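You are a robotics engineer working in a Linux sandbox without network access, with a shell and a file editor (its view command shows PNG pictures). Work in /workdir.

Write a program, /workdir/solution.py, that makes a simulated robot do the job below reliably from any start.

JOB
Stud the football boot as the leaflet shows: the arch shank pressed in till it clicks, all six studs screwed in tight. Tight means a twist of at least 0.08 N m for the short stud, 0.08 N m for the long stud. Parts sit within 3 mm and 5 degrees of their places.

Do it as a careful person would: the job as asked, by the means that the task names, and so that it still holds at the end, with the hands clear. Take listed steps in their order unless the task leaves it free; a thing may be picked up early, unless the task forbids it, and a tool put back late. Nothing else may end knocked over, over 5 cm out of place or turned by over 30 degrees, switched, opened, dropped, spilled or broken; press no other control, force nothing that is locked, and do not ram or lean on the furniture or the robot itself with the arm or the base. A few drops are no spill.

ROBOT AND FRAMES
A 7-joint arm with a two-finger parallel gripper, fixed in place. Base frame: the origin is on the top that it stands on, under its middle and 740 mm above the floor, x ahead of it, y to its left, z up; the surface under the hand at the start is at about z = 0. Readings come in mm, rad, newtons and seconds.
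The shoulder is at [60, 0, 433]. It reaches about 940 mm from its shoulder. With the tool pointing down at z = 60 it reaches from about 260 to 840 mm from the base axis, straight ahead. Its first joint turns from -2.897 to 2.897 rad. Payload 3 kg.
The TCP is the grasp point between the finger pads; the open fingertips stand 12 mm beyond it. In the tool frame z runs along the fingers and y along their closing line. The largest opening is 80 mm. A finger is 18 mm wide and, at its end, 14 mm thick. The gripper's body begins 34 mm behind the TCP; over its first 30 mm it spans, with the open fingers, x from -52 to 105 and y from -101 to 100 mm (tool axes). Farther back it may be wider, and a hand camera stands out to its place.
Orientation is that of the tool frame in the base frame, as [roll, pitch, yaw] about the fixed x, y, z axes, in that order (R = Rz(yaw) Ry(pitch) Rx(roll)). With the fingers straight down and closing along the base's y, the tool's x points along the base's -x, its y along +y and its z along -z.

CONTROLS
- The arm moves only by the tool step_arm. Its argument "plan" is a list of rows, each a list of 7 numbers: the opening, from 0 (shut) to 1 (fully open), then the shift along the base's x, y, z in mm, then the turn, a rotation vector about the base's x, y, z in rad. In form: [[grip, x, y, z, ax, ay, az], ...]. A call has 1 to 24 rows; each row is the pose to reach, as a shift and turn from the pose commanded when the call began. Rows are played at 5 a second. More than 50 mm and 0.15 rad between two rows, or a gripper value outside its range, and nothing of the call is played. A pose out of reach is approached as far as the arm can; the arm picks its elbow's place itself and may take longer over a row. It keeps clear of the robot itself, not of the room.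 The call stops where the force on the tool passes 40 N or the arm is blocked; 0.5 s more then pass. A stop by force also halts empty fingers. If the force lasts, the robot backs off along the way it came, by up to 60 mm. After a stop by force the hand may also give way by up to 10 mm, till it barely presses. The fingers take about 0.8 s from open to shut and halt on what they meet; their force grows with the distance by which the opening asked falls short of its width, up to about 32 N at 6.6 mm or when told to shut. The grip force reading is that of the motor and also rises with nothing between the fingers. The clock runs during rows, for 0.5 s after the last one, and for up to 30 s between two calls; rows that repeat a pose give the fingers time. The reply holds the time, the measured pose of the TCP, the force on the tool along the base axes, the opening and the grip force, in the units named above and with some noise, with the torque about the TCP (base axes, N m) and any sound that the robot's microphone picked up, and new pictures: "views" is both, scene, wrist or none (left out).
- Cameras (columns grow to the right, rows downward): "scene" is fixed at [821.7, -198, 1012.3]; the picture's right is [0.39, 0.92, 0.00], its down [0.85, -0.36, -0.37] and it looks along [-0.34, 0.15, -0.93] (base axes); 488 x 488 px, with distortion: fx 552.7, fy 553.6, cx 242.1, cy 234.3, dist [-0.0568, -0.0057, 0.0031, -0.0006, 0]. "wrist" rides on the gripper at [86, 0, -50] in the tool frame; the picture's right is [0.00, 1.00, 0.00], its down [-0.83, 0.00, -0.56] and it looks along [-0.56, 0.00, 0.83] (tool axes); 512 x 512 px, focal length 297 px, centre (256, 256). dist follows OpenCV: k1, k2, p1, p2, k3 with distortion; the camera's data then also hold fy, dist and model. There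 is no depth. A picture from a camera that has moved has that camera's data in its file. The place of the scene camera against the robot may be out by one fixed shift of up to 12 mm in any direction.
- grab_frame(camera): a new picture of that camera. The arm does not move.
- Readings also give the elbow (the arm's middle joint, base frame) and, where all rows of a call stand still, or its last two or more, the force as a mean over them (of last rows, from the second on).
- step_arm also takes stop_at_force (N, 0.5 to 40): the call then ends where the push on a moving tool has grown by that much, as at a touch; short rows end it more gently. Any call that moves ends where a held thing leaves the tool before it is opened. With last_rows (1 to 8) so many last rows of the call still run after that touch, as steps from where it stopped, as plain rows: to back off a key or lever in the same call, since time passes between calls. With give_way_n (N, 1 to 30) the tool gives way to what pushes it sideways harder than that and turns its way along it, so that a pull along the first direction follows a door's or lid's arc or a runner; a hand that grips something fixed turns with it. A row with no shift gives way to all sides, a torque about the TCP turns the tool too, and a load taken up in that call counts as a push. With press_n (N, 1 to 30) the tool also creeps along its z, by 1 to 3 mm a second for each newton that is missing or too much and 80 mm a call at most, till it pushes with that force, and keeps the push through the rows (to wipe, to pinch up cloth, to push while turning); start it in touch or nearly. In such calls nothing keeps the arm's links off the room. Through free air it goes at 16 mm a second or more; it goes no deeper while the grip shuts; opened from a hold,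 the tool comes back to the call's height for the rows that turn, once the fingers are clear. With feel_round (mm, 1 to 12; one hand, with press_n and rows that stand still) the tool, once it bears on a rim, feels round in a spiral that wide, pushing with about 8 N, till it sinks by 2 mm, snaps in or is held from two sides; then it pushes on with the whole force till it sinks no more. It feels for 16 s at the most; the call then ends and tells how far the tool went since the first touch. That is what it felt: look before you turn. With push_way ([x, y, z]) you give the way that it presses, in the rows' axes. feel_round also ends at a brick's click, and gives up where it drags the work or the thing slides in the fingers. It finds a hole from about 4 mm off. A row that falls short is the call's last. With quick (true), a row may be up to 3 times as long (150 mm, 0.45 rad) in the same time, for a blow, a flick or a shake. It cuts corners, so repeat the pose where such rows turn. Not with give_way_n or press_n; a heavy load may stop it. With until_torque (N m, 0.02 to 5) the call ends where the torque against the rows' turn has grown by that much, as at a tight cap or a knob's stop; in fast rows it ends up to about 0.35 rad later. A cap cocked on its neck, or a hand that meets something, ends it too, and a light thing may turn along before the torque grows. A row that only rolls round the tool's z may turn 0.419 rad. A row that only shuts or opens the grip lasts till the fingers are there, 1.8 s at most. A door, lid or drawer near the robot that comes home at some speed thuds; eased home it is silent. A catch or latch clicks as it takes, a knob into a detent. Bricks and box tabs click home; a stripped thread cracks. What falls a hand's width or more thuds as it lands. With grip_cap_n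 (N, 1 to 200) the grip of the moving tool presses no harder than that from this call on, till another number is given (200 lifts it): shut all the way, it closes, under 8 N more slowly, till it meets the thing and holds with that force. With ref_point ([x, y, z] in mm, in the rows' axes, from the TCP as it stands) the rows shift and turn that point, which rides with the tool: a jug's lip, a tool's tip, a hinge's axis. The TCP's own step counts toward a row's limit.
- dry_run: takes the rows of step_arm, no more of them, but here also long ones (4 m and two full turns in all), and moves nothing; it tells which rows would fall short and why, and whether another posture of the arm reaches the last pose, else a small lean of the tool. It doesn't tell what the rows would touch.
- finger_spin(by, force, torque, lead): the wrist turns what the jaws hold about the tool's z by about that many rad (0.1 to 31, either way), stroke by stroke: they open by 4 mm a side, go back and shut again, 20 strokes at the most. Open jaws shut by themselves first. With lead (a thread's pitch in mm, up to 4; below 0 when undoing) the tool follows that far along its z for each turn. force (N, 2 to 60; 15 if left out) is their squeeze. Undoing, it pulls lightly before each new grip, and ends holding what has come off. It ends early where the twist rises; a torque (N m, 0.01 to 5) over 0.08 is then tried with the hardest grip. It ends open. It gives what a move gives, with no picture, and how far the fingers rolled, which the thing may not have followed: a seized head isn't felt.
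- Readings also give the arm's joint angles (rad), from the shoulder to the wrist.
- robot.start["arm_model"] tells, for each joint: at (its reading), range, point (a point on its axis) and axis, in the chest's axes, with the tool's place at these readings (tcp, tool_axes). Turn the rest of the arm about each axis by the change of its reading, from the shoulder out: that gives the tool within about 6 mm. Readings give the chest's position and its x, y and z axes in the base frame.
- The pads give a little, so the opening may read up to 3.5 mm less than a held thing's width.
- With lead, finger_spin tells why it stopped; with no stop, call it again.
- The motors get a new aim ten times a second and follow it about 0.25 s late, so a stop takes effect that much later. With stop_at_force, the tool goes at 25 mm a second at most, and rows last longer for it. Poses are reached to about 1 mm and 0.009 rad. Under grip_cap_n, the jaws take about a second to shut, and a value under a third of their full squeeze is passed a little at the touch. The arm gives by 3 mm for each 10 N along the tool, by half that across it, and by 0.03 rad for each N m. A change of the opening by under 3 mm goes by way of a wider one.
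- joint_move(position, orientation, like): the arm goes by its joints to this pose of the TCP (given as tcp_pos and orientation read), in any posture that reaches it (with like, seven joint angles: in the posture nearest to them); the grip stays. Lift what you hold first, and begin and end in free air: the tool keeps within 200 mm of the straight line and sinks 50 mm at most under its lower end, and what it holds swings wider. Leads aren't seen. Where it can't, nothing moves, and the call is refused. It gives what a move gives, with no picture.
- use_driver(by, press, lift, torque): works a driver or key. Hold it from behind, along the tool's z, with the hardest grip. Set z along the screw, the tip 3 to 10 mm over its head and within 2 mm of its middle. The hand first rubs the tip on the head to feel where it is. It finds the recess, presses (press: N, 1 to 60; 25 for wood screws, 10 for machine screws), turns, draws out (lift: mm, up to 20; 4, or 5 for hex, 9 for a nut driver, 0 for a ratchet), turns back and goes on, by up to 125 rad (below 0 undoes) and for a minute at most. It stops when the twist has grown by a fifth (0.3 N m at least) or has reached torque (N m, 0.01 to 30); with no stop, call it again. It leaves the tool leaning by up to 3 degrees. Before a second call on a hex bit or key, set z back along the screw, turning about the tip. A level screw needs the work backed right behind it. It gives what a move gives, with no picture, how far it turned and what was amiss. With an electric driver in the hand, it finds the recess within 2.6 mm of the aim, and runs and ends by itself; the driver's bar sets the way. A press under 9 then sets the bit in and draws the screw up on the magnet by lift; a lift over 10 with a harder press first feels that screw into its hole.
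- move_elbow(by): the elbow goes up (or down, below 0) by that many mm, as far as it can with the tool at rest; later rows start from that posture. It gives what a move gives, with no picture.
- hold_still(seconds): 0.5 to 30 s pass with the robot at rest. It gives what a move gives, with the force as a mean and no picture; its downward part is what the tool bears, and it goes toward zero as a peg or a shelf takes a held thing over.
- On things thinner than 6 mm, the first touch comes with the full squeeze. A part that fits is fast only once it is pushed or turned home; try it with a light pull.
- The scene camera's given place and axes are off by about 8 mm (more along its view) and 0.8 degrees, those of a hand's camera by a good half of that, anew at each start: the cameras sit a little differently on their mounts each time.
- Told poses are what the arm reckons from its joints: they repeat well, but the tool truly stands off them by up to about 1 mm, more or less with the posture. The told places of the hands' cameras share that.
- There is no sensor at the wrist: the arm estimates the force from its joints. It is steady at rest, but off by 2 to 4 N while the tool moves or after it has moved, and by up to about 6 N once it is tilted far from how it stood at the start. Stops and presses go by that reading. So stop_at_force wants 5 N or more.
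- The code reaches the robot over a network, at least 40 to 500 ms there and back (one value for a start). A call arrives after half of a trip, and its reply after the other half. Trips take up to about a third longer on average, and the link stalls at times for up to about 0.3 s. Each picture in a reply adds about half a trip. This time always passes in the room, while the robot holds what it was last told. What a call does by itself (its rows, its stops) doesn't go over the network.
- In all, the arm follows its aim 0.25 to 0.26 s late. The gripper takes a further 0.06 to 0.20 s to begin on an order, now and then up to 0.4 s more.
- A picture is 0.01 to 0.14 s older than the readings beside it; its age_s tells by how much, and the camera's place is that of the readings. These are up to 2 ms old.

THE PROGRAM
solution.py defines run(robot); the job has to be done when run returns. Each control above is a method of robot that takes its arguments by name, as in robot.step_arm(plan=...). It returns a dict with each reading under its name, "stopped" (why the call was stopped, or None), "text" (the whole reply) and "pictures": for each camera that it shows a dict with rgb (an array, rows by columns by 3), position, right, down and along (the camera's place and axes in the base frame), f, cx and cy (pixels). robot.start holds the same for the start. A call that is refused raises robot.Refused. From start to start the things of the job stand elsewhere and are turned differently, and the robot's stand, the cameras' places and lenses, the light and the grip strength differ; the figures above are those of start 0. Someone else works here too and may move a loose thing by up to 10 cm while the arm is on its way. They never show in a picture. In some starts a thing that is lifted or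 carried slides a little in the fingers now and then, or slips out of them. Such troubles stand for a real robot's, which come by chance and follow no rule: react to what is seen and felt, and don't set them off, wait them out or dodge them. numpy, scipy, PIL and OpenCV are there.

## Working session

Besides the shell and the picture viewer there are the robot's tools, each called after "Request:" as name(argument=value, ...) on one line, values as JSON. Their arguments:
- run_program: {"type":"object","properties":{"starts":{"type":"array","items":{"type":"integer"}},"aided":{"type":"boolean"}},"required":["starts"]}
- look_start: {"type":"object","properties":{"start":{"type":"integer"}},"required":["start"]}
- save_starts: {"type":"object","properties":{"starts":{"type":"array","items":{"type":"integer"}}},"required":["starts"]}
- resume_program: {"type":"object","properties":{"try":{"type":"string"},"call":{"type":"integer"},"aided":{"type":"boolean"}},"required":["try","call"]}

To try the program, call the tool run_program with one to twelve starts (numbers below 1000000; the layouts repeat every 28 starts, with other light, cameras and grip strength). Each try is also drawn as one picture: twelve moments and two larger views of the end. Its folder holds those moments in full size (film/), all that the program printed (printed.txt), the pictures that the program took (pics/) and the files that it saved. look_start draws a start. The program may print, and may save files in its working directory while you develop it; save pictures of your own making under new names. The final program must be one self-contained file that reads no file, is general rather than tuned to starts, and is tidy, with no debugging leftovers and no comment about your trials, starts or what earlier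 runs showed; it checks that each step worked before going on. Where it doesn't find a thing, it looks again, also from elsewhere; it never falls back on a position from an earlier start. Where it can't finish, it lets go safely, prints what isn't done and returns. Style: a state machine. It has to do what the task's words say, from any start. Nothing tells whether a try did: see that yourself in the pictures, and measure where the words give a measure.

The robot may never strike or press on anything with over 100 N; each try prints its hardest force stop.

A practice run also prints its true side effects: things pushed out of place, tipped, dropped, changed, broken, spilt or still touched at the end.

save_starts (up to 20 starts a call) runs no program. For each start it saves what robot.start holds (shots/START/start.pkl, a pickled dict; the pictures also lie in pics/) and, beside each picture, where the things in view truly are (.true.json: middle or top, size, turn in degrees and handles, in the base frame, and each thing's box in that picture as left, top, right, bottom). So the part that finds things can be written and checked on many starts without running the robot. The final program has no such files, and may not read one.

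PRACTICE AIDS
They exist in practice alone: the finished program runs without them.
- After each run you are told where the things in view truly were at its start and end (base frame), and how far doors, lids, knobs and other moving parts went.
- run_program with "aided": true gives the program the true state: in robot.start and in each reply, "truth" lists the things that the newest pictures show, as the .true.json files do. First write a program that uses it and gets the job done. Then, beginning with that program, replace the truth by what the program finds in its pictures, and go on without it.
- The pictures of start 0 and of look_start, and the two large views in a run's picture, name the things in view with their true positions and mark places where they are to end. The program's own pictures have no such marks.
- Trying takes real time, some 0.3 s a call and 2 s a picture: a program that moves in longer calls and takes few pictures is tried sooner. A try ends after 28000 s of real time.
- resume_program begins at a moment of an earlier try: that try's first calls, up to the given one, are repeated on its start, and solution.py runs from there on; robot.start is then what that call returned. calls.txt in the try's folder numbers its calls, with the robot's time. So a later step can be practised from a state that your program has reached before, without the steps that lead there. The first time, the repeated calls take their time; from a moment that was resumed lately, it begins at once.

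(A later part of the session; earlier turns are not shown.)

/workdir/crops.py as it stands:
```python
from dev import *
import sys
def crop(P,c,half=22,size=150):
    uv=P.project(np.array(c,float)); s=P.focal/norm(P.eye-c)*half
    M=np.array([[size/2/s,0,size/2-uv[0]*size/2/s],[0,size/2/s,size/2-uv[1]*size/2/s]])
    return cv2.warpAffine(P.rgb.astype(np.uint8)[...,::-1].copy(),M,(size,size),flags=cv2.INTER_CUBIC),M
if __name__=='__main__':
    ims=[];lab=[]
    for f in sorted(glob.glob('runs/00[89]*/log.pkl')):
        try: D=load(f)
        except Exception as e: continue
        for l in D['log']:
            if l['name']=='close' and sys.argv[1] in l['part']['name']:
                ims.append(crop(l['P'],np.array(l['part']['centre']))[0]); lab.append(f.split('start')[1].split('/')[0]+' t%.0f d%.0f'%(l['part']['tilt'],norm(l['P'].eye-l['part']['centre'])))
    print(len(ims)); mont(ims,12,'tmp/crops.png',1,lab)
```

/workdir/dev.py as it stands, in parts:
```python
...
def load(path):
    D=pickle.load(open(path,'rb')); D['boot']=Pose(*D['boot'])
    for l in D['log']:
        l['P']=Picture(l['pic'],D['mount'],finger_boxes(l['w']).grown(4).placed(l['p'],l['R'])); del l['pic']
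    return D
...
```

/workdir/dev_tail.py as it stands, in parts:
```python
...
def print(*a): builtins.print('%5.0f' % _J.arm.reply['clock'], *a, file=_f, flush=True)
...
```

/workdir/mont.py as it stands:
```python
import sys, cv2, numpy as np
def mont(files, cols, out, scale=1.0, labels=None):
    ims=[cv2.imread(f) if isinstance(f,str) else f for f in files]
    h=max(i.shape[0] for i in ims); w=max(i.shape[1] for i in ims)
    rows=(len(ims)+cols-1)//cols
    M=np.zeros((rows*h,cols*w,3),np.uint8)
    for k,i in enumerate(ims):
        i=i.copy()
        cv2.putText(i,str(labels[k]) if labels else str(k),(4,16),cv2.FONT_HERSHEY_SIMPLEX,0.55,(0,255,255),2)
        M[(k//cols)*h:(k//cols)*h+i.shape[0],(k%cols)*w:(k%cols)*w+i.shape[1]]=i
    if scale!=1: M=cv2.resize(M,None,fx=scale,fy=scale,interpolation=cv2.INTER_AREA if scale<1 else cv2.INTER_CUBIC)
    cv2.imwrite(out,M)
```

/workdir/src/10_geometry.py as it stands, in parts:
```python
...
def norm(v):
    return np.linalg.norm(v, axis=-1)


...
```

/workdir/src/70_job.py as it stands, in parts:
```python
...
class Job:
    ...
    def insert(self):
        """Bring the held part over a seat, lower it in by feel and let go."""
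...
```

```bash
cd /workdir && cat src/60_plan.py src/70_job.py dev_tail.py build.sh
```

```text
# --------------------------------------------------------------------------------------------------
# Planning: where to look from, how to take hold of a part and how to set it down
# --------------------------------------------------------------------------------------------------

ALL_ROUND = np.radians(np.arange(0, 360, 15))
BENCH_LEANS = np.radians(np.arange(-30, 49, 6))


@dataclass(eq=False)
class Seat:
    """A place in the sole, in the boot's frame."""
    kind: Kind
    spot: np.ndarray
    filled: bool = False
    done: bool = False

    @property
    def name(self):
        if self.kind is SHANK:
            return self.kind.name
        row = "heel" if self.spot[0] < 0 else "ball" if self.spot[0] < 50 else "toe"
        return f"{self.kind.name} at the {row}, on the side {'towards' if self.spot[1] > 0 else 'away from'} the leaflet"

    def part(self, boot, depth):
        """Its part, with the foot so far below the sole's face."""
        return Part(self.kind, boot.point(self.spot + (self.kind.foot - depth) * UP), about_z(boot.yaw))


@dataclass
class Approach:
    """A tool pose at the work, the straight way back from it and a posture at the end of that way."""
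    index: int
    place: np.ndarray
    axes: np.ndarray
    back: np.ndarray
    q: np.ndarray
    cost: float


@dataclass
class Hold:
    """How a part sits in the hand (its pose in the tool's frame), and how wide it is there."""
    part: Part
    width: float

    @property
    def upright_lean(self):
        """The tool's lean at which the part stands upright."""
        return np.arctan2(self.part.axes[0, 2], -self.part.axes[2, 2])

    @property
    def by_the_ends(self):
        return self.width > 30


def fingertip_drop(offset, lean):
    """How far the fingers' ends reach below a held part's origin."""
    sine, cosine = np.sin(lean), np.cos(lean)
    corner = np.maximum(12 * cosine + 9 * np.abs(sine), -7 * cosine + 11.5 * np.abs(sine))
    return corner + offset[..., 0] * sine - offset[..., 2] * cosine


class Planner:
    """Finds poses and postures that keep clear of given obstacles."""

    def __init__(self, arm):
        self.arm, self.model = arm, arm.model

    def effort(self, q):
        return self.model.strain(q)[0] + 0.15 * norm(q - self.arm.q)

    def views(self, target, distances, leans, cost, obstacles, blockers=None):
        """Postures in which the hand's camera looks at a point, the best first."""
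        yaw, lean, distance = combinations(ALL_ROUND[::2], np.radians(leans), distances)
        axes = tool_axes(yaw, lean)
        looks = axes @ CAMERA_LOOK
        eyes = target - distance[:, None] * looks
        places, costs = eyes - axes @ CAMERA_PLACE, cost(looks, distance)
        good = clearance(hand_boxes(FULL_OPENING).placed(places, axes), obstacles) > self.arm.TRAVEL_GAP
        if blockers is not None:
            good &= ~blockers.hide(eyes, target)
        order = np.argsort(costs)
        order = order[good[order]]
        for first in range(0, len(order), 60):
            index, q = self.model.postures(places[order[first:first + 60]], axes[order[first:first + 60]])
            index = order[first + index]
            free = self.model.link_room(q, obstacles) > self.arm.TRAVEL_GAP
            yield from self.best_postures(index[free], q[free], (costs[index] + self.effort(q))[free])

    @staticmethod
    def best_postures(index, q, costs):
        order = np.argsort(costs)
        return q[order[np.sort(np.unique(index[order], return_index=True)[1])]]

    def approaches(self, places, axes, backs, costs, opening, obstacles):
        """Those of some tool poses that the arm can go into and out of, roughly the cheapest first."""
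        def gaps(shape, shares, cap):
            return np.min([clearance(shape.placed(places + share * backs, axes), obstacles, cap) for share in shares], 0)

        fingers = gaps(finger_boxes(opening), (0, 0.15, 0.4, 0.7, 1), 8)
        body = gaps(HAND, (0, 0.5, 1), 20)
        costs = costs + (8 - fingers) / 8 + 3 / np.maximum(body, 1) + 1.5 / np.maximum(fingers, 0.5)
        order = np.argsort(costs)
        order = order[((fingers > 0.8) & (body > 3))[order]]
        for first in range(0, len(order), 40):
            index, q = self.model.postures(places[order[first:first + 40]], axes[order[first:first + 40]])
            index = order[first + index]
            outer, good = self.model.solve((places + backs)[index], axes[index], q, rounds=12, relax=0)
            room = np.minimum(self.model.link_room(q, obstacles), self.model.link_room(outer, obstacles))
            total = costs[index] + self.effort(q) + 6 / np.maximum(room, 1)
            good &= (room > 8) & (norm(outer - q) < 0.7)
            taken = set()
            for j in np.argsort(total):
                if good[j] and index[j] not in taken:
                    i = index[j]
                    taken.add(i)
                    yield Approach(i, places[i], axes[i], backs[i], outer[j], total[j])

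    def settings(self, hold, centres, lean, yaws, obstacles):
        """Approaches from above that bring a held part's origin to one of some points."""
        which, yaw = combinations(np.arange(len(centres)), yaws)
        axes = tool_axes(yaw, lean + 0 * yaw)
        for approach in self.approaches(centres[which] - axes @ hold.part.centre, axes, np.tile(35 * UP, (len(yaw), 1)),
                                        0.4 * which, hold.width + 8, obstacles):
            approach.index = which[approach.index]
            yield approach

    def insertions(self, hold, seats, boot, obstacles):
        """Approaches that enter a held part in one of some seats."""
        kind = hold.part.kind
        centres = np.array([seat.part(boot, ENTRY_DEPTH).centre for seat in seats])
        yaws = boot.yaw + (np.array([0, np.pi]) if kind is SHANK else ALL_ROUND)
        return self.settings(hold, centres, hold.upright_lean, yaws, obstacles)

    def picks(self, part, floor, obstacles, laying_down):
        """Approaches to a part, each with its hold and the lean at which the part is to be let go."""
        kind, upright = part.kind, part.axes[2, 2] > 0.95
        yaws = heading(part.axes[:, 0]) + np.array([0, np.pi])
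        if kind is not SHANK and abs(part.axes[2, 2]) > 0.95:
            yaws = ALL_ROUND
        elif kind is not SHANK or not upright:
            yaws = yaws + np.pi / 2
        width = (52.0 if not upright else 17.0) if kind is SHANK else 2 * STUD_RADIUS

        yaw, lean, along_fingers = combinations(yaws, BENCH_LEANS, [0, 1])
        axes = tool_axes(yaw, lean)
        held = np.swapaxes(axes, 1, 2) @ part.axes
        end_lean = upright_lean = np.arctan2(held[:, 0, 2], -held[:, 2, 2])
        end_height, costs = kind.foot - ENTRY_DEPTH, 1.2 * np.abs(lean) + 0.8 * np.abs(end_lean)
        if laying_down:
            end_lean = np.clip(upright_lean, BENCH_LEANS[0], BENCH_LEANS[-1])
            tilt = upright_lean - end_lean
            tilt = np.where(np.abs(tilt) < 1e-3, 0, np.sign(tilt) * np.maximum(np.abs(tilt), np.pi / 2))
            end_lean = upright_lean - tilt
            end_height = np.array([kind.depth(lying(0, angle)) for angle in tilt]) + LAY_GAP
            costs = 0.6 * np.abs(lean) + 0.4 * np.abs(end_lean) + 6 * np.abs(tilt)
            costs[(end_lean < BENCH_LEANS[0] - 1e-3) | (end_lean > BENCH_LEANS[-1] + 1e-3)] = np.inf

        x, z = combinations(np.arange(-5, 5.1, 0.5), np.arange(kind.deepest_grip, kind.deepest_grip + 4.1, 0.5))
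        offsets = np.stack([x, 0 * x, z], -1)[:, None]
        clear = (fingertip_drop(offsets, lean) < part.centre[2] - floor - 1.5) \
            & (fingertip_drop(offsets, end_lean) < end_height - 0.9)
        slack = np.where(clear, (0.1 * np.abs(x) + 0.04 * (z - kind.deepest_grip + 2) ** 2)[:, None], np.inf)
        offset, costs = offsets[slack.argmin(0), 0], costs + slack.min(0) + 0.1 * along_fingers
        keep = np.isfinite(costs) & (np.abs(end_lean) < 1.6) & ((along_fingers == 0) | (np.abs(lean) > 0.01))
        axes, held, offset, costs, end_lean = (a[keep] for a in (axes, held, offset, costs, end_lean))
        backs = 45 * np.where(along_fingers[keep, None], -axes[:, :, 2], UP)
        for spare in (16, 9):
            for approach in self.approaches(part.centre - apply(axes, offset), axes, backs, costs, width + spare, obstacles):
                i = approach.index
                yield approach, Hold(Part(kind, offset[i], held[i]), width), width + spare, end_lean[i]


ENTRY_DEPTH, LAY_GAP = 2.0, 1.5


# --------------------------------------------------------------------------------------------------
# The job
# --------------------------------------------------------------------------------------------------

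class State(Enum):
    FIND_BOOT = auto()
    SURVEY = auto()
    CHOOSE = auto()
    INSPECT = auto()
    PICK = auto()
    LAY_DOWN = auto()
    INSERT = auto()
    PRESS = auto()
    SCREW = auto()
    RECOVER = auto()
    FINISH = auto()
    END = auto()


class Job:
    """A state machine: each state's method does its step, checks it and names the next state."""
    MOST_TROUBLES, MOST_SURVEYS = 25, 8
    TIGHT_TORQUE = 0.13

    def __init__(self, robot):
        self.robot, self.arm = robot, Arm(robot)
        self.planner = Planner(self.arm)
        self.mount = np.zeros(6)
        self.boot = self.leaflet = self.holders = None
        self.seats = [Seat(SHANK, SLOT)] + [Seat(SHORT_STUD, SOCKETS[i]) for i in (3, 5, 2, 4)] \
            + [Seat(LONG_STUD, SOCKETS[i]) for i in (1, 0)]
        self.loose = []
        self.part = self.hold = self.seat = None
        self.troubles = self.surveys = 0

    def run(self):
        state = State.FIND_BOOT
        while state is not State.END:
            try:
                state = getattr(self, state.name.lower())()
            except Trouble as trouble:
                print(f"{state.name}: {trouble}")
                self.troubles += 1
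                state = State.RECOVER if state is not State.FINISH else State.END
        for seat in self.seats:
            if not seat.done:
                print(f"Not done: the {seat.name}.")

    # What is where

    def furniture(self):
        boxes = STAND + self.boot.boxes(BOOT + BOOT_PLATE + WALLS)
        return boxes if self.leaflet is None else boxes + self.leaflet.boxes(LEAFLET)

    def obstacles(self, but=None):
        """Everything that the hand has to keep clear of, but for one loose part or one seat's part."""
        boxes = TABLE + self.furniture() + self.holders
        for part in self.loose:
            if part is not but and (but is not self.part or self.part is None or norm(part.centre - but.centre) > 12):
                boxes = boxes + part.boxes.grown(1.5)
        for seat in self.seats:
            if seat.filled and seat is not but:
                boxes = boxes + seat.part(self.boot, seat.kind.home if seat.done else 0).boxes
        return boxes

    def floors(self, point):
        """The heights of whatever a part near this point could rest on."""
        low = self.holders + self.boot.boxes(BOOT_PLATE)
        under = low.distance(point * [1, 1, 0]) < 10
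        return np.unique(np.append((low.centre + low.half)[under, 2].round(), 0))

    def open_seats(self, kind):
        return [seat for seat in self.seats if seat.kind is kind and not seat.filled]

    # Looking

    def snap(self):
        data = self.robot.grab_frame(camera="wrist")["pictures"]["wrist"]
        return Picture(data, self.mount, finger_boxes(self.arm.opening).placed(self.arm.place, self.arm.axes))

    def reach_any(self, postures, obstacles):
        """Go to the first of some postures to which there is a way; tells whether there was one."""
        for q in islice(postures, 5):
            try:
                self.arm.travel(q, obstacles)
                return True
            except NoWay as e:
                print('noway', e)
                continue
        return False

    def look(self, target, distances, leans, cost, obstacles, blockers=None):
        """A list with the picture from the cheapest viewpoint that can be reached, or an empty one."""
        views = self.planner.views(target, distances, leans, cost, obstacles, blockers)
        return [self.snap()] if self.reach_any(views, obstacles) else []

    def look_closely(self, target, earlier, steepness):
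        """A close picture at about this angle from the vertical, from a new side."""
        def cost(looks, distance):
            alike = sum(3 * np.exp(4 * (looks @ picture.axes[:, 2] - 1)) for picture in earlier)
            return distance / 45 + 2.5 * np.abs(np.arccos(-looks[:, 2]) - np.radians(steepness)) + alike

        blockers = (self.furniture() + COLUMN).grown(6)
        away = blockers.distance(target) > 0
        blockers = Boxes(blockers.centre[away], blockers.axes[away], blockers.half[away], blockers.radius[away])
        return self.look(target, [115, 140, 170, 210, 270], [-22, -10, 4, 18, 32], cost, self.obstacles(), blockers)

    # The states

    def find_boot(self):
        """Find the boot roughly before going anywhere: where it stands tells where the walls are."""
        for attempt in range(9):
            shown = self.robot.grab_frame(camera="scene")["pictures"]["scene"]
            self.boot = find_boot(self.snap()) or find_boot(Picture(shown, np.zeros(6)))
            if self.boot:
                break
            roll = [1.2, -1.2, -1.2, -1.2, 1.2, 1.2, 1.2, 1.2, -1.2][attempt]
            self.arm.slide(self.arm.place + 12 * UP, about_z(roll) @ self.arm.axes, step=25)
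        else:
            print("The boot was not found.")
            return State.END
        self.arm.set_opening(FULL_OPENING)
        seen = self.look(self.boot.origin, [300, 350, 420], [10, 22, 34], lambda looks, far: far / 100 + 8 * looks[:, 2],
                         ANYTHING_UNSEEN + self.furniture().grown(30))
        self.boot = find_boot(seen[0]) if seen else None
        if not self.boot:
            raise Trouble("the boot is not where it seemed to be")
        return State.SURVEY

    def survey(self):
        """Look the whole bench over from above; each survey looks from somewhere else."""
        if self.surveys == self.MOST_SURVEYS:
            return State.FINISH
        self.arm.set_opening(FULL_OPENING)
        shift, slant = 50 * self.arm.random.normal(size=2) * (self.surveys > 0), 0.25 * (self.surveys % 2)
        self.surveys += 1
        pictures = []
        for spot in ((-260, -150), (0, -170), (260, -150), (260, 130), (0, 130), (-260, 130)):
            pictures += self.look(self.boot.point(np.append(spot + shift, 0)) * [1, 1, 0], [420, 470, 540], [8, 20, 34],
                                  lambda looks, far: far / 200 + 3 * np.abs(np.arccos(-looks[:, 2]) - slant),
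                                  ANYTHING_UNSEEN + self.furniture())
        if len(pictures) < 3:
            raise Trouble("the bench cannot be looked over")
        first = self.holders is None
< truncated lines 321-323 >
        if self.leaflet is None:
            raise Trouble("the leaflet was not found")
        if first:
            self.measure_boot(pictures)
        bench = BenchMap(pictures, self.boot, self.obstacles_to_view())
        self.holders = bench.holders()
        self.loose = bench.parts(self.furniture() + self.holders)
        return State.CHOOSE

    def obstacles_to_view(self):
        return STAND + COLUMN + self.boot.boxes(BOOT).grown(2) + self.leaflet.boxes(LEAFLET).grown(3)

    def measure_boot(self, pictures):
        """Look at the sockets from all round, which also shows how the camera sits on its mount."""
        close = []
        for steepness in (0.6, 0.6, 0.6, 0.1):
            def cost(looks, far):
                alike = sum(6 * np.exp(4 * (looks @ picture.axes[:, 2] - 1)) for picture in close)
                return far / 60 + 4 * np.abs(np.arccos(-looks[:, 2]) - steepness) + alike
            close += self.look(self.boot.origin, [185, 230], [0, 14, 30], cost, TABLE.grown(25) + self.furniture())
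        self.boot, sightings = calibrate(pictures + close, self.boot, self.mount)
        if sightings < 20:
            raise Trouble("the sockets were not seen well enough")

    def choose(self):
        """Take up the first step of the leaflet that is not done."""
        waiting = [seat for seat in self.seats if not seat.done]
        if not waiting:
            return State.FINISH
        kind = waiting[0].kind
        self.seat = next((seat for seat in waiting if seat.kind is kind and seat.filled), None)
        if self.seat:
            return State.PRESS if kind is SHANK else State.SCREW
        self.part = next((part for part in self.loose if part.kind is kind), None)
        return State.INSPECT if self.part else State.SURVEY

    def inspect(self):
        """Measure how the chosen part lies, with more pictures for as long as that is in doubt."""
        self.arm.set_opening(FULL_OPENING)
        kind, guess, pictures = self.part.kind, self.part.centre, []
        for steepness in (55, 50, 10, 45, 30):
            pictures += self.look_closely(guess, pictures, steepness)
            if len(pictures) < 2:
                continue
            best, second = fit_part(kind, pictures, guess, self.floors(guess))[:2]
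            print('fit', kind.name, len(pictures), best.centre, np.degrees(np.arccos(best.axes[2, 2].clip(-1, 1))).round(), round(best.fit), round(second.fit))
            if best.fit < kind.least_fit or len(pictures) > 2 and best.fit - second.fit > 12:
                break
        self.loose.remove(self.part)
        if len(pictures) < 2 or best.fit < kind.least_fit:
            self.part = None
            return State.CHOOSE
        self.part = best
        self.loose = [best] + [part for part in self.loose if best.boxes.distance(part.centre).min() > 5]
        return State.PICK

    def pick_plans(self):
        """Ways to take the part: first those that lead straight into a seat, then those that set it down better."""
        part, around = self.part, self.obstacles(but=self.part)
        floor = part.centre[2] - part.kind.depth(part.axes)
        for laying_down in (False, True):
            goes_on = {}
            for approach, hold, opening, lean in self.planner.picks(part, floor, around, laying_down):
                key = round(lean, 2), *hold.part.centre
                if key not in goes_on:
                    goes_on[key] = laying_down or not hold.by_the_ends and any(
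                        self.planner.insertions(hold, self.open_seats(part.kind), self.boot, around))
                if goes_on[key]:
                    yield approach, hold, opening, lean if laying_down else None

    def pick(self):
        """Go above the part, see that it is still there, grip it and lift it."""
        part = self.part
        for approach, hold, opening, self.lay_lean in islice(self.pick_plans(), 6):
            self.arm.set_opening(opening)
            if self.reach_any([approach.q], self.obstacles()):
                break
        else:
            self.loose.append(self.loose.pop(0))
            raise Trouble(f"the {part.kind.name} cannot be reached")
        print('pick', np.degrees([hold.upright_lean, np.arcsin(approach.axes[2, 0])]).round(), hold.part.centre, opening, self.lay_lean, approach.q)
        self.arm.settle(approach.place + approach.back, approach.axes)
        again = refit_part(part, self.snap())
        print('again', again.centre - part.centre, round(again.fit))
        if again.fit < part.kind.least_fit / 2 or norm(again.centre - part.centre) > 3.5:
            return State.INSPECT
        place = approach.place + (again.centre - part.centre) / 2
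        self.arm.slide(place + approach.back / 4, approach.axes, stop_at_force=12)
        if not self.arm.reply["stopped"]:
            self.arm.slide(place, approach.axes, step=4, rest=2, stop_at_force=12)
        print('at', self.arm.place - place, self.arm.reply["stopped"], self.arm.reply["contact_force"])
        if norm(self.arm.place - place) < 2.5:
            self.arm.set_opening(0)
        gripped = self.arm.grip == 0 and -4 < self.arm.opening - hold.width < 1.5
        print('width', self.arm.opening)
        if not gripped:
            self.arm.set_opening(opening)
        self.arm.slide(self.arm.place + approach.back + 3 * UP, step=8, rest=1)
        if not gripped:
            raise Trouble(f"the {part.kind.name} was not gripped")
        self.loose.remove(part)
        self.hold, self.part = hold, None
        return State.INSERT if self.lay_lean is None else State.LAY_DOWN

    def check_hold(self):
        """See that the part is still in the fingers, and how it sits there."""
        if self.arm.opening < self.hold.width - 5:
            self.hold = None
            raise Trouble("the part has slipped out of the fingers")
        picture = self.snap()

    def carry(self, approaches):
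        """Take the held part to the start of the first of some approaches that can be reached."""
        for approach in islice(approaches, 6):
            if self.reach_any([approach.q], self.obstacles()):
                self.check_hold()
                return approach
        raise NoWay("there is no way to carry the part")

    def let_go(self):
        self.arm.set_opening(self.hold.width + 8)
        self.arm.slide(self.arm.place + 35 * UP, step=8, rest=1)
        self.hold = None

    def free_spots(self):
        """Roomy places on the bench at an easy reach, the nearest first."""
        spots = self.boot.point(level_grid(np.array([0, -60, 0]), (440, 200), 40).reshape(-1, 3)) * [1, 1, 0]
        room = (self.furniture() + self.holders).distance(spots + 8 * UP).min(1)
        for part in self.loose:
            room = np.minimum(room, 1.5 * norm(part.centre - spots))
        cost = 300 / np.clip(room, 1, 170) + np.abs(norm(spots) - 530) / 100 + norm(spots - self.arm.place) / 600
        return spots[np.argsort(cost)[:5]]

    def lay_down(self):
        """Set the held part down in a roomy place, nearer to upright than it was."""
        kind, lean = self.hold.part.kind, self.lay_lean
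        axes = tool_axes(0.0, lean) @ self.hold.part.axes
        centres = self.free_spots() + (kind.depth(axes) + LAY_GAP) * UP
        approach = self.carry(self.planner.settings(self.hold, centres, lean, ALL_ROUND, self.obstacles()))
        self.arm.settle(approach.place + 8 * UP, approach.axes)
        self.arm.slide(approach.place - LAY_GAP * UP, step=1.5, rest=2, stop_at_force=6)
        print('laid', self.arm.place - approach.place, self.arm.reply["stopped"])
        self.part = Part(kind, centres[approach.index], approach.axes @ self.hold.part.axes)
        self.loose.insert(0, self.part)
        self.let_go()
        return State.INSPECT

    def insert(self):
        """Bring the held part over a seat, lower it in by feel and let go."""
        kind, seats = self.hold.part.kind, self.open_seats(self.hold.part.kind)
        approach = self.carry(self.planner.insertions(self.hold, seats, self.boot, self.obstacles()))
        self.seat = seats[approach.index]
        level = approach.place[2] + ENTRY_DEPTH
        print('insert', self.seat.spot, approach.q)
        self.arm.settle(approach.place + 6 * UP, approach.axes)
        self.arm.slide(approach.place - 6 * UP, step=1, stop_at_force=7)
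        print('depth', level - self.arm.place[2], (self.arm.place - approach.place)[:2], self.arm.reply["contact_force"], self.arm.reply["stopped"], "heard" in self.arm.reply["text"])
        if level - self.arm.place[2] < 1.0:
            self.arm.rows(np.zeros((4, 6)), press_n=8, feel_round=4, push_way=[0, 0, -1])
            print('felt', level - self.arm.place[2], (self.arm.place - approach.place)[:2], self.arm.reply["stopped"])
        if level - self.arm.place[2] < 1.0:
            raise Trouble(f"the {kind.name} does not go in")
        self.seat.clicked = "snap" in self.arm.reply["text"]
        self.seat.filled = True
        self.let_go()
        return State.CHOOSE

    def go_over_seat(self, height, opening, yaws):
        """Bring the upright tool to a height over the seat, coming from above."""
        places = np.tile(self.boot.point(self.seat.spot + height * UP), (len(yaws), 1))
        self.arm.set_opening(opening)
        for approach in islice(self.planner.approaches(places, tool_axes(yaws), 0 * places + 30 * UP, 0 * yaws, opening,
                                                       self.obstacles(but=self.seat)), 6):
            if self.reach_any([approach.q], self.obstacles()):
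                self.arm.settle(approach.place + 16 * UP, approach.axes)
                return approach
        raise Trouble("the arm cannot get over the seat")

    def press(self):
        """Press the shank home with the shut fingertips."""
        approach = self.go_over_seat(26, 0, self.boot.yaw + ALL_ROUND[::6])
        self.arm.slide(approach.place - 12 * UP, step=1.5, stop_at_force=20)
        print('press', self.arm.place[2] - self.boot.origin[2], self.arm.reply["contact_force"], "snap" in self.arm.reply["text"], self.seat.clicked)
        self.seat.done = True
        self.arm.slide(self.arm.place + 40 * UP, rest=1)
        return State.CHOOSE

    def screw(self):
        """Grip the stud from above and turn it in until it is tight."""
        approach = self.go_over_seat(STUD_FOOT - STUD_UNDERSIDE - ENTRY_DEPTH + 13.5, 2 * STUD_RADIUS + 10, ALL_ROUND)
        self.arm.slide(approach.place, approach.axes, step=4, rest=2, stop_at_force=12)
        self.arm.set_opening(0)
        print('regrip', self.arm.place - approach.place, self.arm.opening, self.arm.reply["contact_force"])
        for _ in range(3):
            reply = self.arm.call("finger_spin", by=31, lead=0.8, torque=self.TIGHT_TORQUE)
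            print('spin', self.arm.place - approach.place, reply["stopped"], [l for l in reply["text"].split("\n") if "rolled" in l or "strokes" in l or "heard" in l], reply["clock"])
            if "torque asked" in (reply["stopped"] or ""):
                self.seat.done = True
                break
        self.arm.grip = self.arm.opening / FULL_OPENING
        self.arm.slide(self.arm.place + 40 * UP, rest=1)
        if not self.seat.done:
            raise Trouble("the stud does not get tight")
        return State.CHOOSE

    def recover(self):
        if self.troubles > 3:
            return State.FINISH
        if self.boot is None:
            return State.FIND_BOOT
        if self.holders is None:
            return State.SURVEY
        self.arm.slide(self.arm.place + 30 * UP, stop_at_force=12)
        if self.hold:
            self.lay_lean = np.clip(self.hold.upright_lean, BENCH_LEANS[0], BENCH_LEANS[-1])
            return State.LAY_DOWN
        return State.CHOOSE

    def finish(self):
        self.arm.slide(self.arm.place + 60 * UP, stop_at_force=12)
        return State.END


def run(robot):
    Job(robot).run()


import pickle, time, builtins, traceback, sys
_f = open('notes.txt', 'w')
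np.set_printoptions(precision=2, suppress=True, linewidth=200)
_J = None
def print(*a): builtins.print('%5.0f' % _J.arm.reply['clock'], *a, file=_f, flush=True)
class Spy:
    def __init__(s, robot): s._r = robot; s.start = robot.start; s.Refused = robot.Refused; s.log = []; s.truth = {}; s.stops = []
    def __getattr__(s, name):
        f = getattr(s._r, name)
        def g(**k):
            try: o = f(**k)
            except s.Refused as e:
                print('REFUSED', name, str(e)[:80], _J.arm.q, np.array(k.get('like', 0))); raise
            fr = sys._getframe(1); names = []
            while fr: names.append(fr.f_code.co_name); fr = fr.f_back
            if o.get('stopped') and ('40 N' in o['stopped'] or 'blocked' in o['stopped']): print('HARDSTOP', names[:6], o['stopped'][:70], np.array(o['tcp_pos']), np.array(o['joint angles']))
            if 'heard' in o.get('text', ''): print('HEARD', names[2:5], [l for l in o['text'].split('\n') if 'heard' in l])
            if name == 'grab_frame' and k['camera'] == 'wrist':
                tag = next((t for n, t in (('measure_boot', 'calib'), ('survey', 'survey'), ('find_boot', 'find'), ('inspect', 'close'), ('check_hold', 'hold'), ('pick', 'pre')) if n in names), names[2])
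                a = _J.arm; P = _J.part; H = _J.hold
                for t in o.get('truth') or []:
                    if 'stud' not in t['name'] and 'shank' not in t['name'] or 'holder' in t['name']: s.truth[t['name']] = t
                s.log.append(dict(name=tag, pic=o['pictures']['wrist'], p=a.place, R=a.axes, q=a.q, w=a.opening, truth=o.get('truth'), clock=a.reply['clock'], n=_J.surveys,
                                  guess=P and (P.kind.name, P.centre, P.axes), hold=H and (H.part.kind.name, H.part.centre, H.part.axes)))
                if tag == 'hold' and o.get('truth') and H:
                    T = [t for t in o['truth'] if t['name'] == H.part.kind.name]
                    if T:
                        t = min(T, key=lambda t: norm(t['centre'] - a.place)); mid = H.part.centre + H.part.axes[:, 2] * {'arch shank': 0, 'short stud': -0.6, 'long stud': 1.0}[t['name']]
                        print('  true hold error', (t['centre'] - a.place) @ a.axes - mid, 'tilt', t['tilt'])
            return o
        return g
def run(robot):
    global _J
    spy = Spy(robot); _J = Job(spy); t0 = time.time()
    try: _J.run()
    except Exception: print('CRASH', traceback.format_exc())
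    print('END done', sum(s.done for s in _J.seats), 'troubles', _J.troubles, 'surveys', _J.surveys, 'real %.0f cpu %.0f' % (time.time() - t0, time.process_time()))
    if _J.boot: pickle.dump(dict(log=spy.log, truth=list(spy.truth.values()), start=robot.start, boot=(_J.boot.origin, _J.boot.yaw), mount=_J.mount), open('log.pkl', 'wb'))
#!/bin/bash
cd /workdir; if [ "$1" = final ]; then cat src/*.py > solution.py; else cat src/*.py dev_tail.py $1 > solution.py; fi; python3 -m py_compile solution.py; wc -l solution.py
```

```bash
cd /workdir && cat dev.py t13.py t8.py; ls runs | tail -30; ls runs/010_start13; cat runs/010_start13/notes.txt | cut -c1-200 | grep -v noway | head -80
```

```text
import pickle, glob, time, sys
from mont import mont
for f in sorted(glob.glob('/workdir/src/*.py')): exec(compile(open(f).read(), f, 'exec'))
np.set_printoptions(precision=2, suppress=True, linewidth=170)
def load(path):
    D=pickle.load(open(path,'rb')); D['boot']=Pose(*D['boot'])
    for l in D['log']:
        l['P']=Picture(l['pic'],D['mount'],finger_boxes(l['w']).grown(4).placed(l['p'],l['R'])); del l['pic']
    return D
def true_leaflet(D):
    t=[t for t in D['truth'] if t['name']=='leaflet'][0]
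    yaw=np.radians(t['yaw']); return Pose(np.array(t['centre'])*[1,1,0]+about_z(yaw)@[0,-93,0],yaw)
def tri(obs):
    A=np.zeros((3,3));b=np.zeros(3)
    for P,uv in obs:
        d=unit(P.axes@np.r_[(np.array(uv)-P.centre)/P.focal,1]); M=np.eye(3)-np.outer(d,d);A+=M;b+=M@P.eye
    return np.linalg.solve(A,b)
# offline planning check on all layouts from the truth
from dev import *
import json
KIND={'arch shank':SHANK,'short stud':SHORT_STUD,'long stud':LONG_STUD}
class R: 
    Refused=Exception
def setup(D):
    r=R(); r.start=D['start']; arm=Arm(r); return arm,Planner(arm)
if __name__=='__main__':
  for f in sys.argv[1:]:
    D=load(f+'/log.pkl'); arm,pl=setup(D); b=D['boot']
    obs=TABLE+STAND+b.boxes(BOOT+BOOT_PLATE+WALLS)+true_leaflet(D).boxes(LEAFLET)
    print(f,b.local(np.zeros(3))[:2].round())
    for lean in (-113,-90,-70,-50,50,70,90,113):
        l=np.radians(lean); h=Hold(Part(SHORT_STUD,np.array([-3*np.sign(l),0,8.]),about_y(l).T@np.diag([-1.,1,-1])),17.6); t0=time.time()
        row=[]
        for s in SOCKETS:
            A=list(pl.insertions(h,[Seat(SHORT_STUD,s)],b,obs)); row.append('%2d/%.1f'%(len(A),min([a.cost for a in A],default=0)))
        print('  ',lean,round(np.degrees(h.upright_lean)),*row,'%.1fs'%(time.time()-t0))
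from crops import *
KIND={'arch shank':SHANK,'short stud':SHORT_STUD,'long stud':LONG_STUD}
def groups(pat='runs/00[89]*/log.pkl'):
    for f in sorted(glob.glob(pat)):
        D=load(f); G={}
        for l in D['log']:
            if l['name']=='close': G.setdefault(tuple(l['part']['centre']),[]).append(l)
        for g in G.values(): yield f.split('start')[1].split('/')[0],g[0]['part'],[l['P'] for l in g]
def overlay(P,part,half=16,size=150):
    im,M=crop(P,part.centre,half,size); e=part.kind.mesh; eye=(P.eye-part.centre)@part.axes
    facing=np.sum(e.faces*(eye-e.middle)[:,None],-1)>0; w=np.where(facing.all(1),e.crease,facing.any(1))
    for uv in P.project(part.centre+e.middle[w>0.4]@part.axes.T): cv2.circle(im,tuple(np.round(M@np.r_[uv,1]).astype(int)),0,(0,255,0),1)
    return im
def tilt(p): return np.degrees(np.arccos(np.clip(p.axes[2,2],-1,1)))
if __name__=='__main__':
  rng=np.random.default_rng(0); ims=[];lab=[]
  for s,t,Ps in groups():
    if sys.argv[1] not in t['name']: continue
    k=KIND[t['name']]; t0=time.time(); c=np.array(t['centre'])
    F=fit_part(k,Ps,c+rng.normal(0,3,3),floors=(0,7) if t['foot_top_z'][0]>3 else (0,))
    p=F[0]; mid=p.centre+p.axes[:,2]*{SHANK:0,SHORT_STUD:-0.6,LONG_STUD:1.0}[k]
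    ok=abs(tilt(p)-t['tilt'])<5 and norm(mid-c)<2.5
    print(s,len(Ps),'t',t['tilt'],'OK ' if ok else 'BAD',(mid-c).round(1),' '.join('%.0f:%.0f'%(tilt(p),p.fit) for p in F),'%.1fs'%(time.time()-t0), (round((np.degrees(heading(p.axes[:,0]))-t['yaw']+90)%180-90,1) if k is SHANK else ''))
    if t['tilt'] or not ok or len(ims)<12:
        for P in Ps: ims.append(overlay(P,p,32 if k is SHANK else 16,200)); lab.append('%s t%d'%(s,t['tilt']))
  mont(ims,9,'tmp/a.png',1,lab)
002_start1
005_start0
006_start0
007_start0
008_start14
008_start3
009_start1
009_start11
009_start12
009_start13
009_start15
009_start16
009_start18
009_start2
009_start21
009_start23
009_start24
009_start8
010_start13
010_start27
calls.txt
film
film.png
log.pkl
notes.txt
pics
printed.txt
solution.py
   73 fit arch shank 2 [300.24 283.21   8.5 ] 90.0 25 4
   84 fit arch shank 2 [-15.78 346.78   8.5 ] 90.0 -225 -247
   96 fit arch shank 2 [268.8 532.2   8.5] 90.0 -137 -179
  116 fit arch shank 2 [-54.6  303.75   8.5 ] 90.0 -80 -95
  118 SURVEY: the bench cannot be looked over
  196 fit arch shank 2 [334.4  282.32   6.  ] 0.0 509 329
  205 fit arch shank 3 [334.27 282.32   6.  ] 0.0 500 326
  214 pick [0. 0.] [ 0.  0. 11.] 33.0 None [ 0.93  0.57  0.01  2.57  0.66 -0.01  1.68]
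  219 again [-0.09  0.    0.  ] 423
  223 at [-0.42 -0.22  0.5 ] None [-0.6, 0.3, 0.6]
  224 width 16.3
  233   true hold error [0.48 0.5  0.  ] tilt 0
  233 insert [-27.2    0.95   0.  ] [ 0.48  0.15 -0.    2.72  0.    0.27  0.48]
  235 HEARD ['slide', 'insert', 'run'] ['heard: snap']
  238 depth 3.4355482978657506 [-0.42 -0.04] [0.0, -0.1, -1.4] stopped in row 10: the force on the tool changed by as much as was asked; the commanded pose now lies on the row's line, as far along as 
  253 press 21.164451702134244 [-0.2, -0.1, 1.2] False True
  270 fit short stud 2 [424.47 126.22  10.4 ] 0.0 147 136
  281 fit short stud 3 [424.48 126.55  10.4 ] 0.0 133 125
  289 fit short stud 4 [424.47 126.59  10.4 ] 0.0 138 119
  289 PICK: the short stud cannot be reached
  302 fit short stud 2 [633.66 295.57  10.4 ] 0.0 170 103
  314 fit short stud 3 [633.41 295.73  10.4 ] 0.0 146 112
  322 pick [0. 0.] [0. 0. 6.] 33.6 None [ 0.35  0.91  0.12  1.73 -0.19  0.51 -0.45]
  323 again [ 1.34 -0.09  0.  ] 159
  327 at [ 0.12 -0.79  0.3 ] None [-0.7, -1.0, 1.2]
  328 width 16.7
  334   true hold error [-0.74  0.54  0.2 ] tilt 0
  334 insert [26. 27.  0.] [ 0.33  0.27  0.14  2.53 -0.1   0.35 -0.49]
  342 depth -0.7644517021342381 [-0.57  0.81] [0.1, -0.3, 0.6] stopped in row 6: the force on the tool changed by as much as was asked; the commanded pose now lies on the row's line, as far along as t
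  348 felt 1.3355482978657562 [-0.77  0.61] stopped in row 4: it sank and bears again, or is held from two sides; the commanded pose is now the measured one
  360 regrip [-0.97  0.31  0.26] 16.7 [-1.9, 0.3, 1.9]
  422 spin [-1.07  0.31 -2.94] None ['fingers rolled: 18.85', 'strokes: 7'] 421.7
  482 spin [-0.17 -0.29 -4.64] None ['fingers rolled: 15.708', 'strokes: 6'] 482.0
  513 spin [-0.97 -0.29 -4.84] the twist at the wrist rose to the torque asked for ['fingers rolled: 2.374', 'strokes: 4'] 513.4
  528 fit short stud 2 [709.17 294.67  10.4 ] 0.0 160 98
  537 fit short stud 3 [708.98 294.77  10.4 ] 0.0 137 107
  542 pick [0. 0.] [0. 0. 6.] 33.6 None [ 0.51  1.08 -0.11  1.38  0.15  0.69  1.13]
  543 again [ 0.25 -0.25  0.  ] 174
  547 at [ 0.19 -0.14  0.  ] None [0.9, -1.2, 0.6]
  548 width 17.1
  554   true hold error [ 1.67  0.14 -0.19] tilt 2
  554 insert [73.15 21.05  0.  ] [0.42 0.34 0.   2.39 0.   0.41 1.21]
  562 depth 1.735548297865762 [-0.11 -0.84] [0.1, -3.0, 1.9] stopped in row 8: the force on the tool changed by as much as was asked; the commanded pose now lies on the row's line, as far along as the
  572 regrip [-0.41 -0.74  0.26] 16.7 [-2.9, -3.0, 3.0]
  632 spin [-1.51 -0.34 -1.14] None ['fingers rolled: 16.93', 'strokes: 6'] 631.5
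  691 spin [-1.31  0.26 -3.74] None ['fingers rolled: 15.708', 'strokes: 6'] 691.2
  725 spin [-1.31 -0.14 -4.14] the twist at the wrist rose to the torque asked for ['fingers rolled: 5.009', 'strokes: 4'] 725.3
  736 fit short stud 2 [829.49 246.05  10.4 ] 0.0 150 106
  740 fit short stud 3 [829.   245.81  10.4 ] 0.0 140 94
  745 pick [12. 12.] [0.  0.  6.5] 33.6 None [ 0.29  1.35  0.03  0.91 -0.06  0.68 -3.06]
  750 again [-0.25 -0.25  0.  ] 142
  754 at [0.33 0.27 0.04] None [-0.6, -1.3, -0.1]
  756 width 16.7
  762   true hold error [-1.02 -1.01 -0.58] tilt 0
  762 insert [ 26.  -26.2   0. ] [ 0.01  0.24  0.25  2.7  -0.45  0.   -2.97]
  770 depth 1.4935077026354975 [0.   0.59] [-0.4, -0.1, 1.2] stopped in row 8: the force on the tool changed by as much as was asked; the commanded pose now lies on the row's line, as far along as the
  785 regrip [-0.47  0.51 -0.14] 16.7 [-0.3, 2.3, 2.2]
  848 spin [-1.17  0.11 -3.64] None ['fingers rolled: 21.118', 'strokes: 7'] 847.9
  915 spin [-0.97  1.21 -3.84] None ['fingers rolled: 15.882', 'strokes: 7'] 914.6
  936 spin [-0.77  0.61 -4.94] the twist at the wrist rose to the torque asked for ['fingers rolled: 0.314', 'strokes: 2'] 936.4
  955 fit short stud 2 [424.68 127.18  10.4 ] 0.0 161 124
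  966 fit short stud 3 [424.64 126.76  10.4 ] 0.0 140 129
  973 fit short stud 4 [424.61 126.67  10.4 ] 0.0 142 122
  973 PICK: the short stud cannot be reached
  991 fit short stud 2 [424.61 126.76  10.4 ] 0.0 153 127
 1002 fit short stud 3 [424.52 126.67  10.4 ] 0.0 137 127
 1010 fit short stud 4 [424.52 126.67  10.4 ] 0.0 142 119
 1010 PICK: the short stud cannot be reached
 1016 Not done: the short stud at the toe, on the side away from the leaflet.
 1016 Not done: the long stud at the heel, on the side towards the leaflet.
 1016 Not done: the long stud at the heel, on the side away from the leaflet.
 1016 END done 4 troubles 4 surveys 3 real 776 cpu 154
```

View /workdir/start0/pics/000_scene.png

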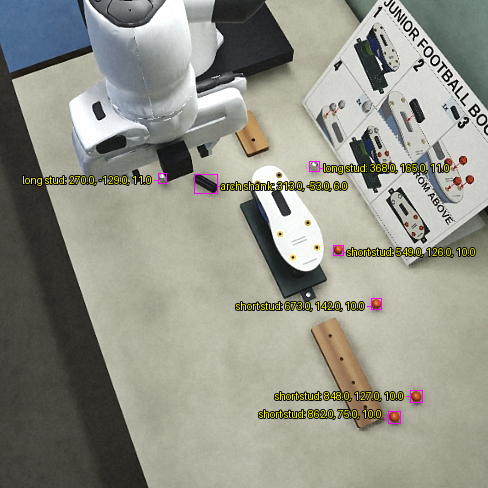

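```bash
cd /workdir && ls shots/13 shots/13/pics; python3 -c "
import json
T=json.load(open('shots/13/pics/000_scene.true.json'))
for t in (T if isinstance(T,list) else T['things']): print(t)
" | cut -c1-330; cat crops.py mont.py
```

```text
shots/13:
pics
start.pkl

shots/13/pics:
000_scene.json
000_scene.png
000_scene.true.json
000_wrist.json
000_wrist.png
000_wrist.true.json
{'name': 'arch shank', 'centre': [282.0, 277.0, 6.0], 'size': [52.0, 17.0, 12.0], 'yaw': 83.0, 'tilt': 0, 'foot_top_z': [0.0, 12.0], 'box': [109, 143, 121, 167]}
{'name': 'short stud', 'centre': [707.0, 295.0, 10.0], 'size': [18.0, 18.0, 20.0], 'yaw': -159.0, 'tilt': 0, 'foot_top_z': [0.0, 20.0], 'box': [312, 128, 321, 137]}
{'name': 'short stud', 'centre': [423.0, 127.0, 10.0], 'size': [18.0, 18.0, 20.0], 'yaw': -38.0, 'tilt': 0, 'foot_top_z': [0.0, 20.0], 'box': [179, 213, 189, 222]}
{'name': 'short stud', 'centre': [632.0, 296.0, 10.0], 'size': [18.0, 18.0, 20.0], 'yaw': 15.0, 'tilt': 0, 'foot_top_z': [0.0, 20.0], 'box': [276, 130, 285, 140]}
{'name': 'short stud', 'centre': [827.0, 246.0, 10.0], 'size': [18.0, 18.0, 20.0], 'yaw': -95.0, 'tilt': 0, 'foot_top_z': [0.0, 20.0], 'box': [371, 146, 381, 156]}
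{'name': 'long stud', 'centre': [346.0, 89.0, 9.0], 'size': [18.0, 18.0, 22.0], 'yaw': 29.0, 'tilt': 90, 'foot_top_z': [-4.0, 21.0], 'box': [141, 232, 151, 243]}
{'name': 'long stud', 'centre': [270.0, 11.0, 11.0], 'size': [18.0, 18.0, 22.0], 'yaw': 80.0, 'tilt': 0, 'foot_top_z': [0.0, 23.0], 'box': [103, 274, 112, 284]}
{'name': 'leaflet', 'centre': [494.0, 466.0, 133.0], 'size': [420.0, 193.0, 265.0], 'yaw': 0.0, 'tilt': 0, 'foot_top_z': [0.0, 265.0], 'box': [92, -23, 318, 116]}
{'name': 'short oak holder', 'centre': [190.0, 225.0, 7.0], 'size': [100.0, 50.0, 14.0], 'yaw': 0.0, 'tilt': 0, 'foot_top_z': [0.0, 14.0], 'box': [46, 167, 96, 194]}
{'name': 'long oak holder', 'centre': [710.0, 185.0, 7.0], 'size': [190.0, 50.0, 14.0], 'yaw': 0.0, 'tilt': 0, 'foot_top_z': [0.0, 14.0], 'box': [276, 166, 372, 197]}
from dev import *
import sys
def crop(P,c,half=22,size=150):
    uv=P.project(np.array(c,float)); s=P.focal/norm(P.eye-c)*half
    M=np.array([[size/2/s,0,size/2-uv[0]*size/2/s],[0,size/2/s,size/2-uv[1]*size/2/s]])
    return cv2.warpAffine(P.rgb.astype(np.uint8)[...,::-1].copy(),M,(size,size),flags=cv2.INTER_CUBIC),M
if __name__=='__main__':
    ims=[];lab=[]
    for f in sorted(glob.glob('runs/00[89]*/log.pkl')):
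        try: D=load(f)
        except Exception as e: continue
        for l in D['log']:
            if l['name']=='close' and sys.argv[1] in l['part']['name']:
                ims.append(crop(l['P'],np.array(l['part']['centre']))[0]); lab.append(f.split('start')[1].split('/')[0]+' t%.0f d%.0f'%(l['part']['tilt'],norm(l['P'].eye-l['part']['centre'])))
    print(len(ims)); mont(ims,12,'tmp/crops.png',1,lab)
import sys, cv2, numpy as np
def mont(files, cols, out, scale=1.0, labels=None):
    ims=[cv2.imread(f) if isinstance(f,str) else f for f in files]
    h=max(i.shape[0] for i in ims); w=max(i.shape[1] for i in ims)
    rows=(len(ims)+cols-1)//cols
    M=np.zeros((rows*h,cols*w,3),np.uint8)
    for k,i in enumerate(ims):
        i=i.copy()
        cv2.putText(i,str(labels[k]) if labels else str(k),(4,16),cv2.FONT_HERSHEY_SIMPLEX,0.55,(0,255,255),2)
        M[(k//cols)*h:(k//cols)*h+i.shape[0],(k%cols)*w:(k%cols)*w+i.shape[1]]=i
    if scale!=1: M=cv2.resize(M,None,fx=scale,fy=scale,interpolation=cv2.INTER_AREA if scale<1 else cv2.INTER_CUBIC)
    cv2.imwrite(out,M)
```

```bash
cd /workdir && python3 - <<'E'
import json,glob,numpy as np
for s in range(28):
    T={}
    for f in glob.glob(f'shots/{s}/pics/*.true.json'):
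        J=json.load(open(f)); J=J if isinstance(J,list) else J['things']
        for t in J: T[(t['name'],tuple(t['centre']))]=t
    names=[k[0] for k in T]
    print(s,len(T),sum('stud' in n for n in names),sum('shank' in n for n in names),sorted(set(n for n in names if 'stud' not in n and 'shank' not in n)))
E
python3 - <<'E'
import sys; sys.path.insert(0,'/workdir')
from dev import *
D=load('/workdir/runs/010_start13/log.pkl')
print(D['boot'],D['mount']); print(D['truth'])
ims=[l['P'].rgb.astype(np.uint8)[...,::-1].copy() for l in D['log'] if l['name']=='close' and l['guess'][0]=='short stud' and norm(l['guess'][1][:2]-[424,127])<10][:4]
mont(ims,2,'/workdir/tmp/a.png')
E
```

```text
0 7 6 1 []
1 7 6 1 []
2 6 5 1 []
3 9 6 1 ['leaflet', 'long oak holder']
4 9 6 1 ['leaflet', 'short oak holder']
5 7 6 1 []
6 7 6 1 []
7 6 4 1 ['long oak holder']
8 5 4 1 []
9 8 6 1 ['short oak holder']
10 9 6 1 ['leaflet', 'short oak holder']
11 9 6 1 ['leaflet', 'short oak holder']
12 9 6 1 ['leaflet', 'short oak holder']
13 10 6 1 ['leaflet', 'long oak holder', 'short oak holder']
14 9 6 1 ['leaflet', 'short oak holder']
15 8 5 1 ['leaflet', 'long oak holder']
16 7 6 1 []
17 6 5 1 []
18 8 6 1 ['leaflet']
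19 7 6 1 []
20 9 6 1 ['leaflet', 'long oak holder']
21 7 6 1 []
22 8 6 1 ['long oak holder']
23 5 4 1 []
24 8 6 1 ['leaflet']
25 7 6 1 []
26 7 6 1 []
27 7 5 1 ['short oak holder']
Pose(origin=array([441.62, 184.74, 127.84]), yaw=np.float64(-0.001966609387685128)) [-1.37  1.6  -1.29 -0.   -0.   -0.01]
[{'name': 'leaflet', 'centre': [494.0, 466.0, 133.0], 'size': [420.0, 193.0, 265.0], 'yaw': 0.0, 'tilt': 0, 'foot_top_z': [0.0, 265.0]}, {'name': 'short oak holder', 'centre': [190.0, 225.0, 7.0], 'size': [100.0, 50.0, 14.0], 'yaw': 0.0, 'tilt': 0, 'foot_top_z': [0.0, 14.0]}, {'name': 'long oak holder', 'centre': [710.0, 185.0, 7.0], 'size': [190.0, 50.0, 14.0], 'yaw': 0.0, 'tilt': 0, 'foot_top_z': [0.0, 14.0]}]
```

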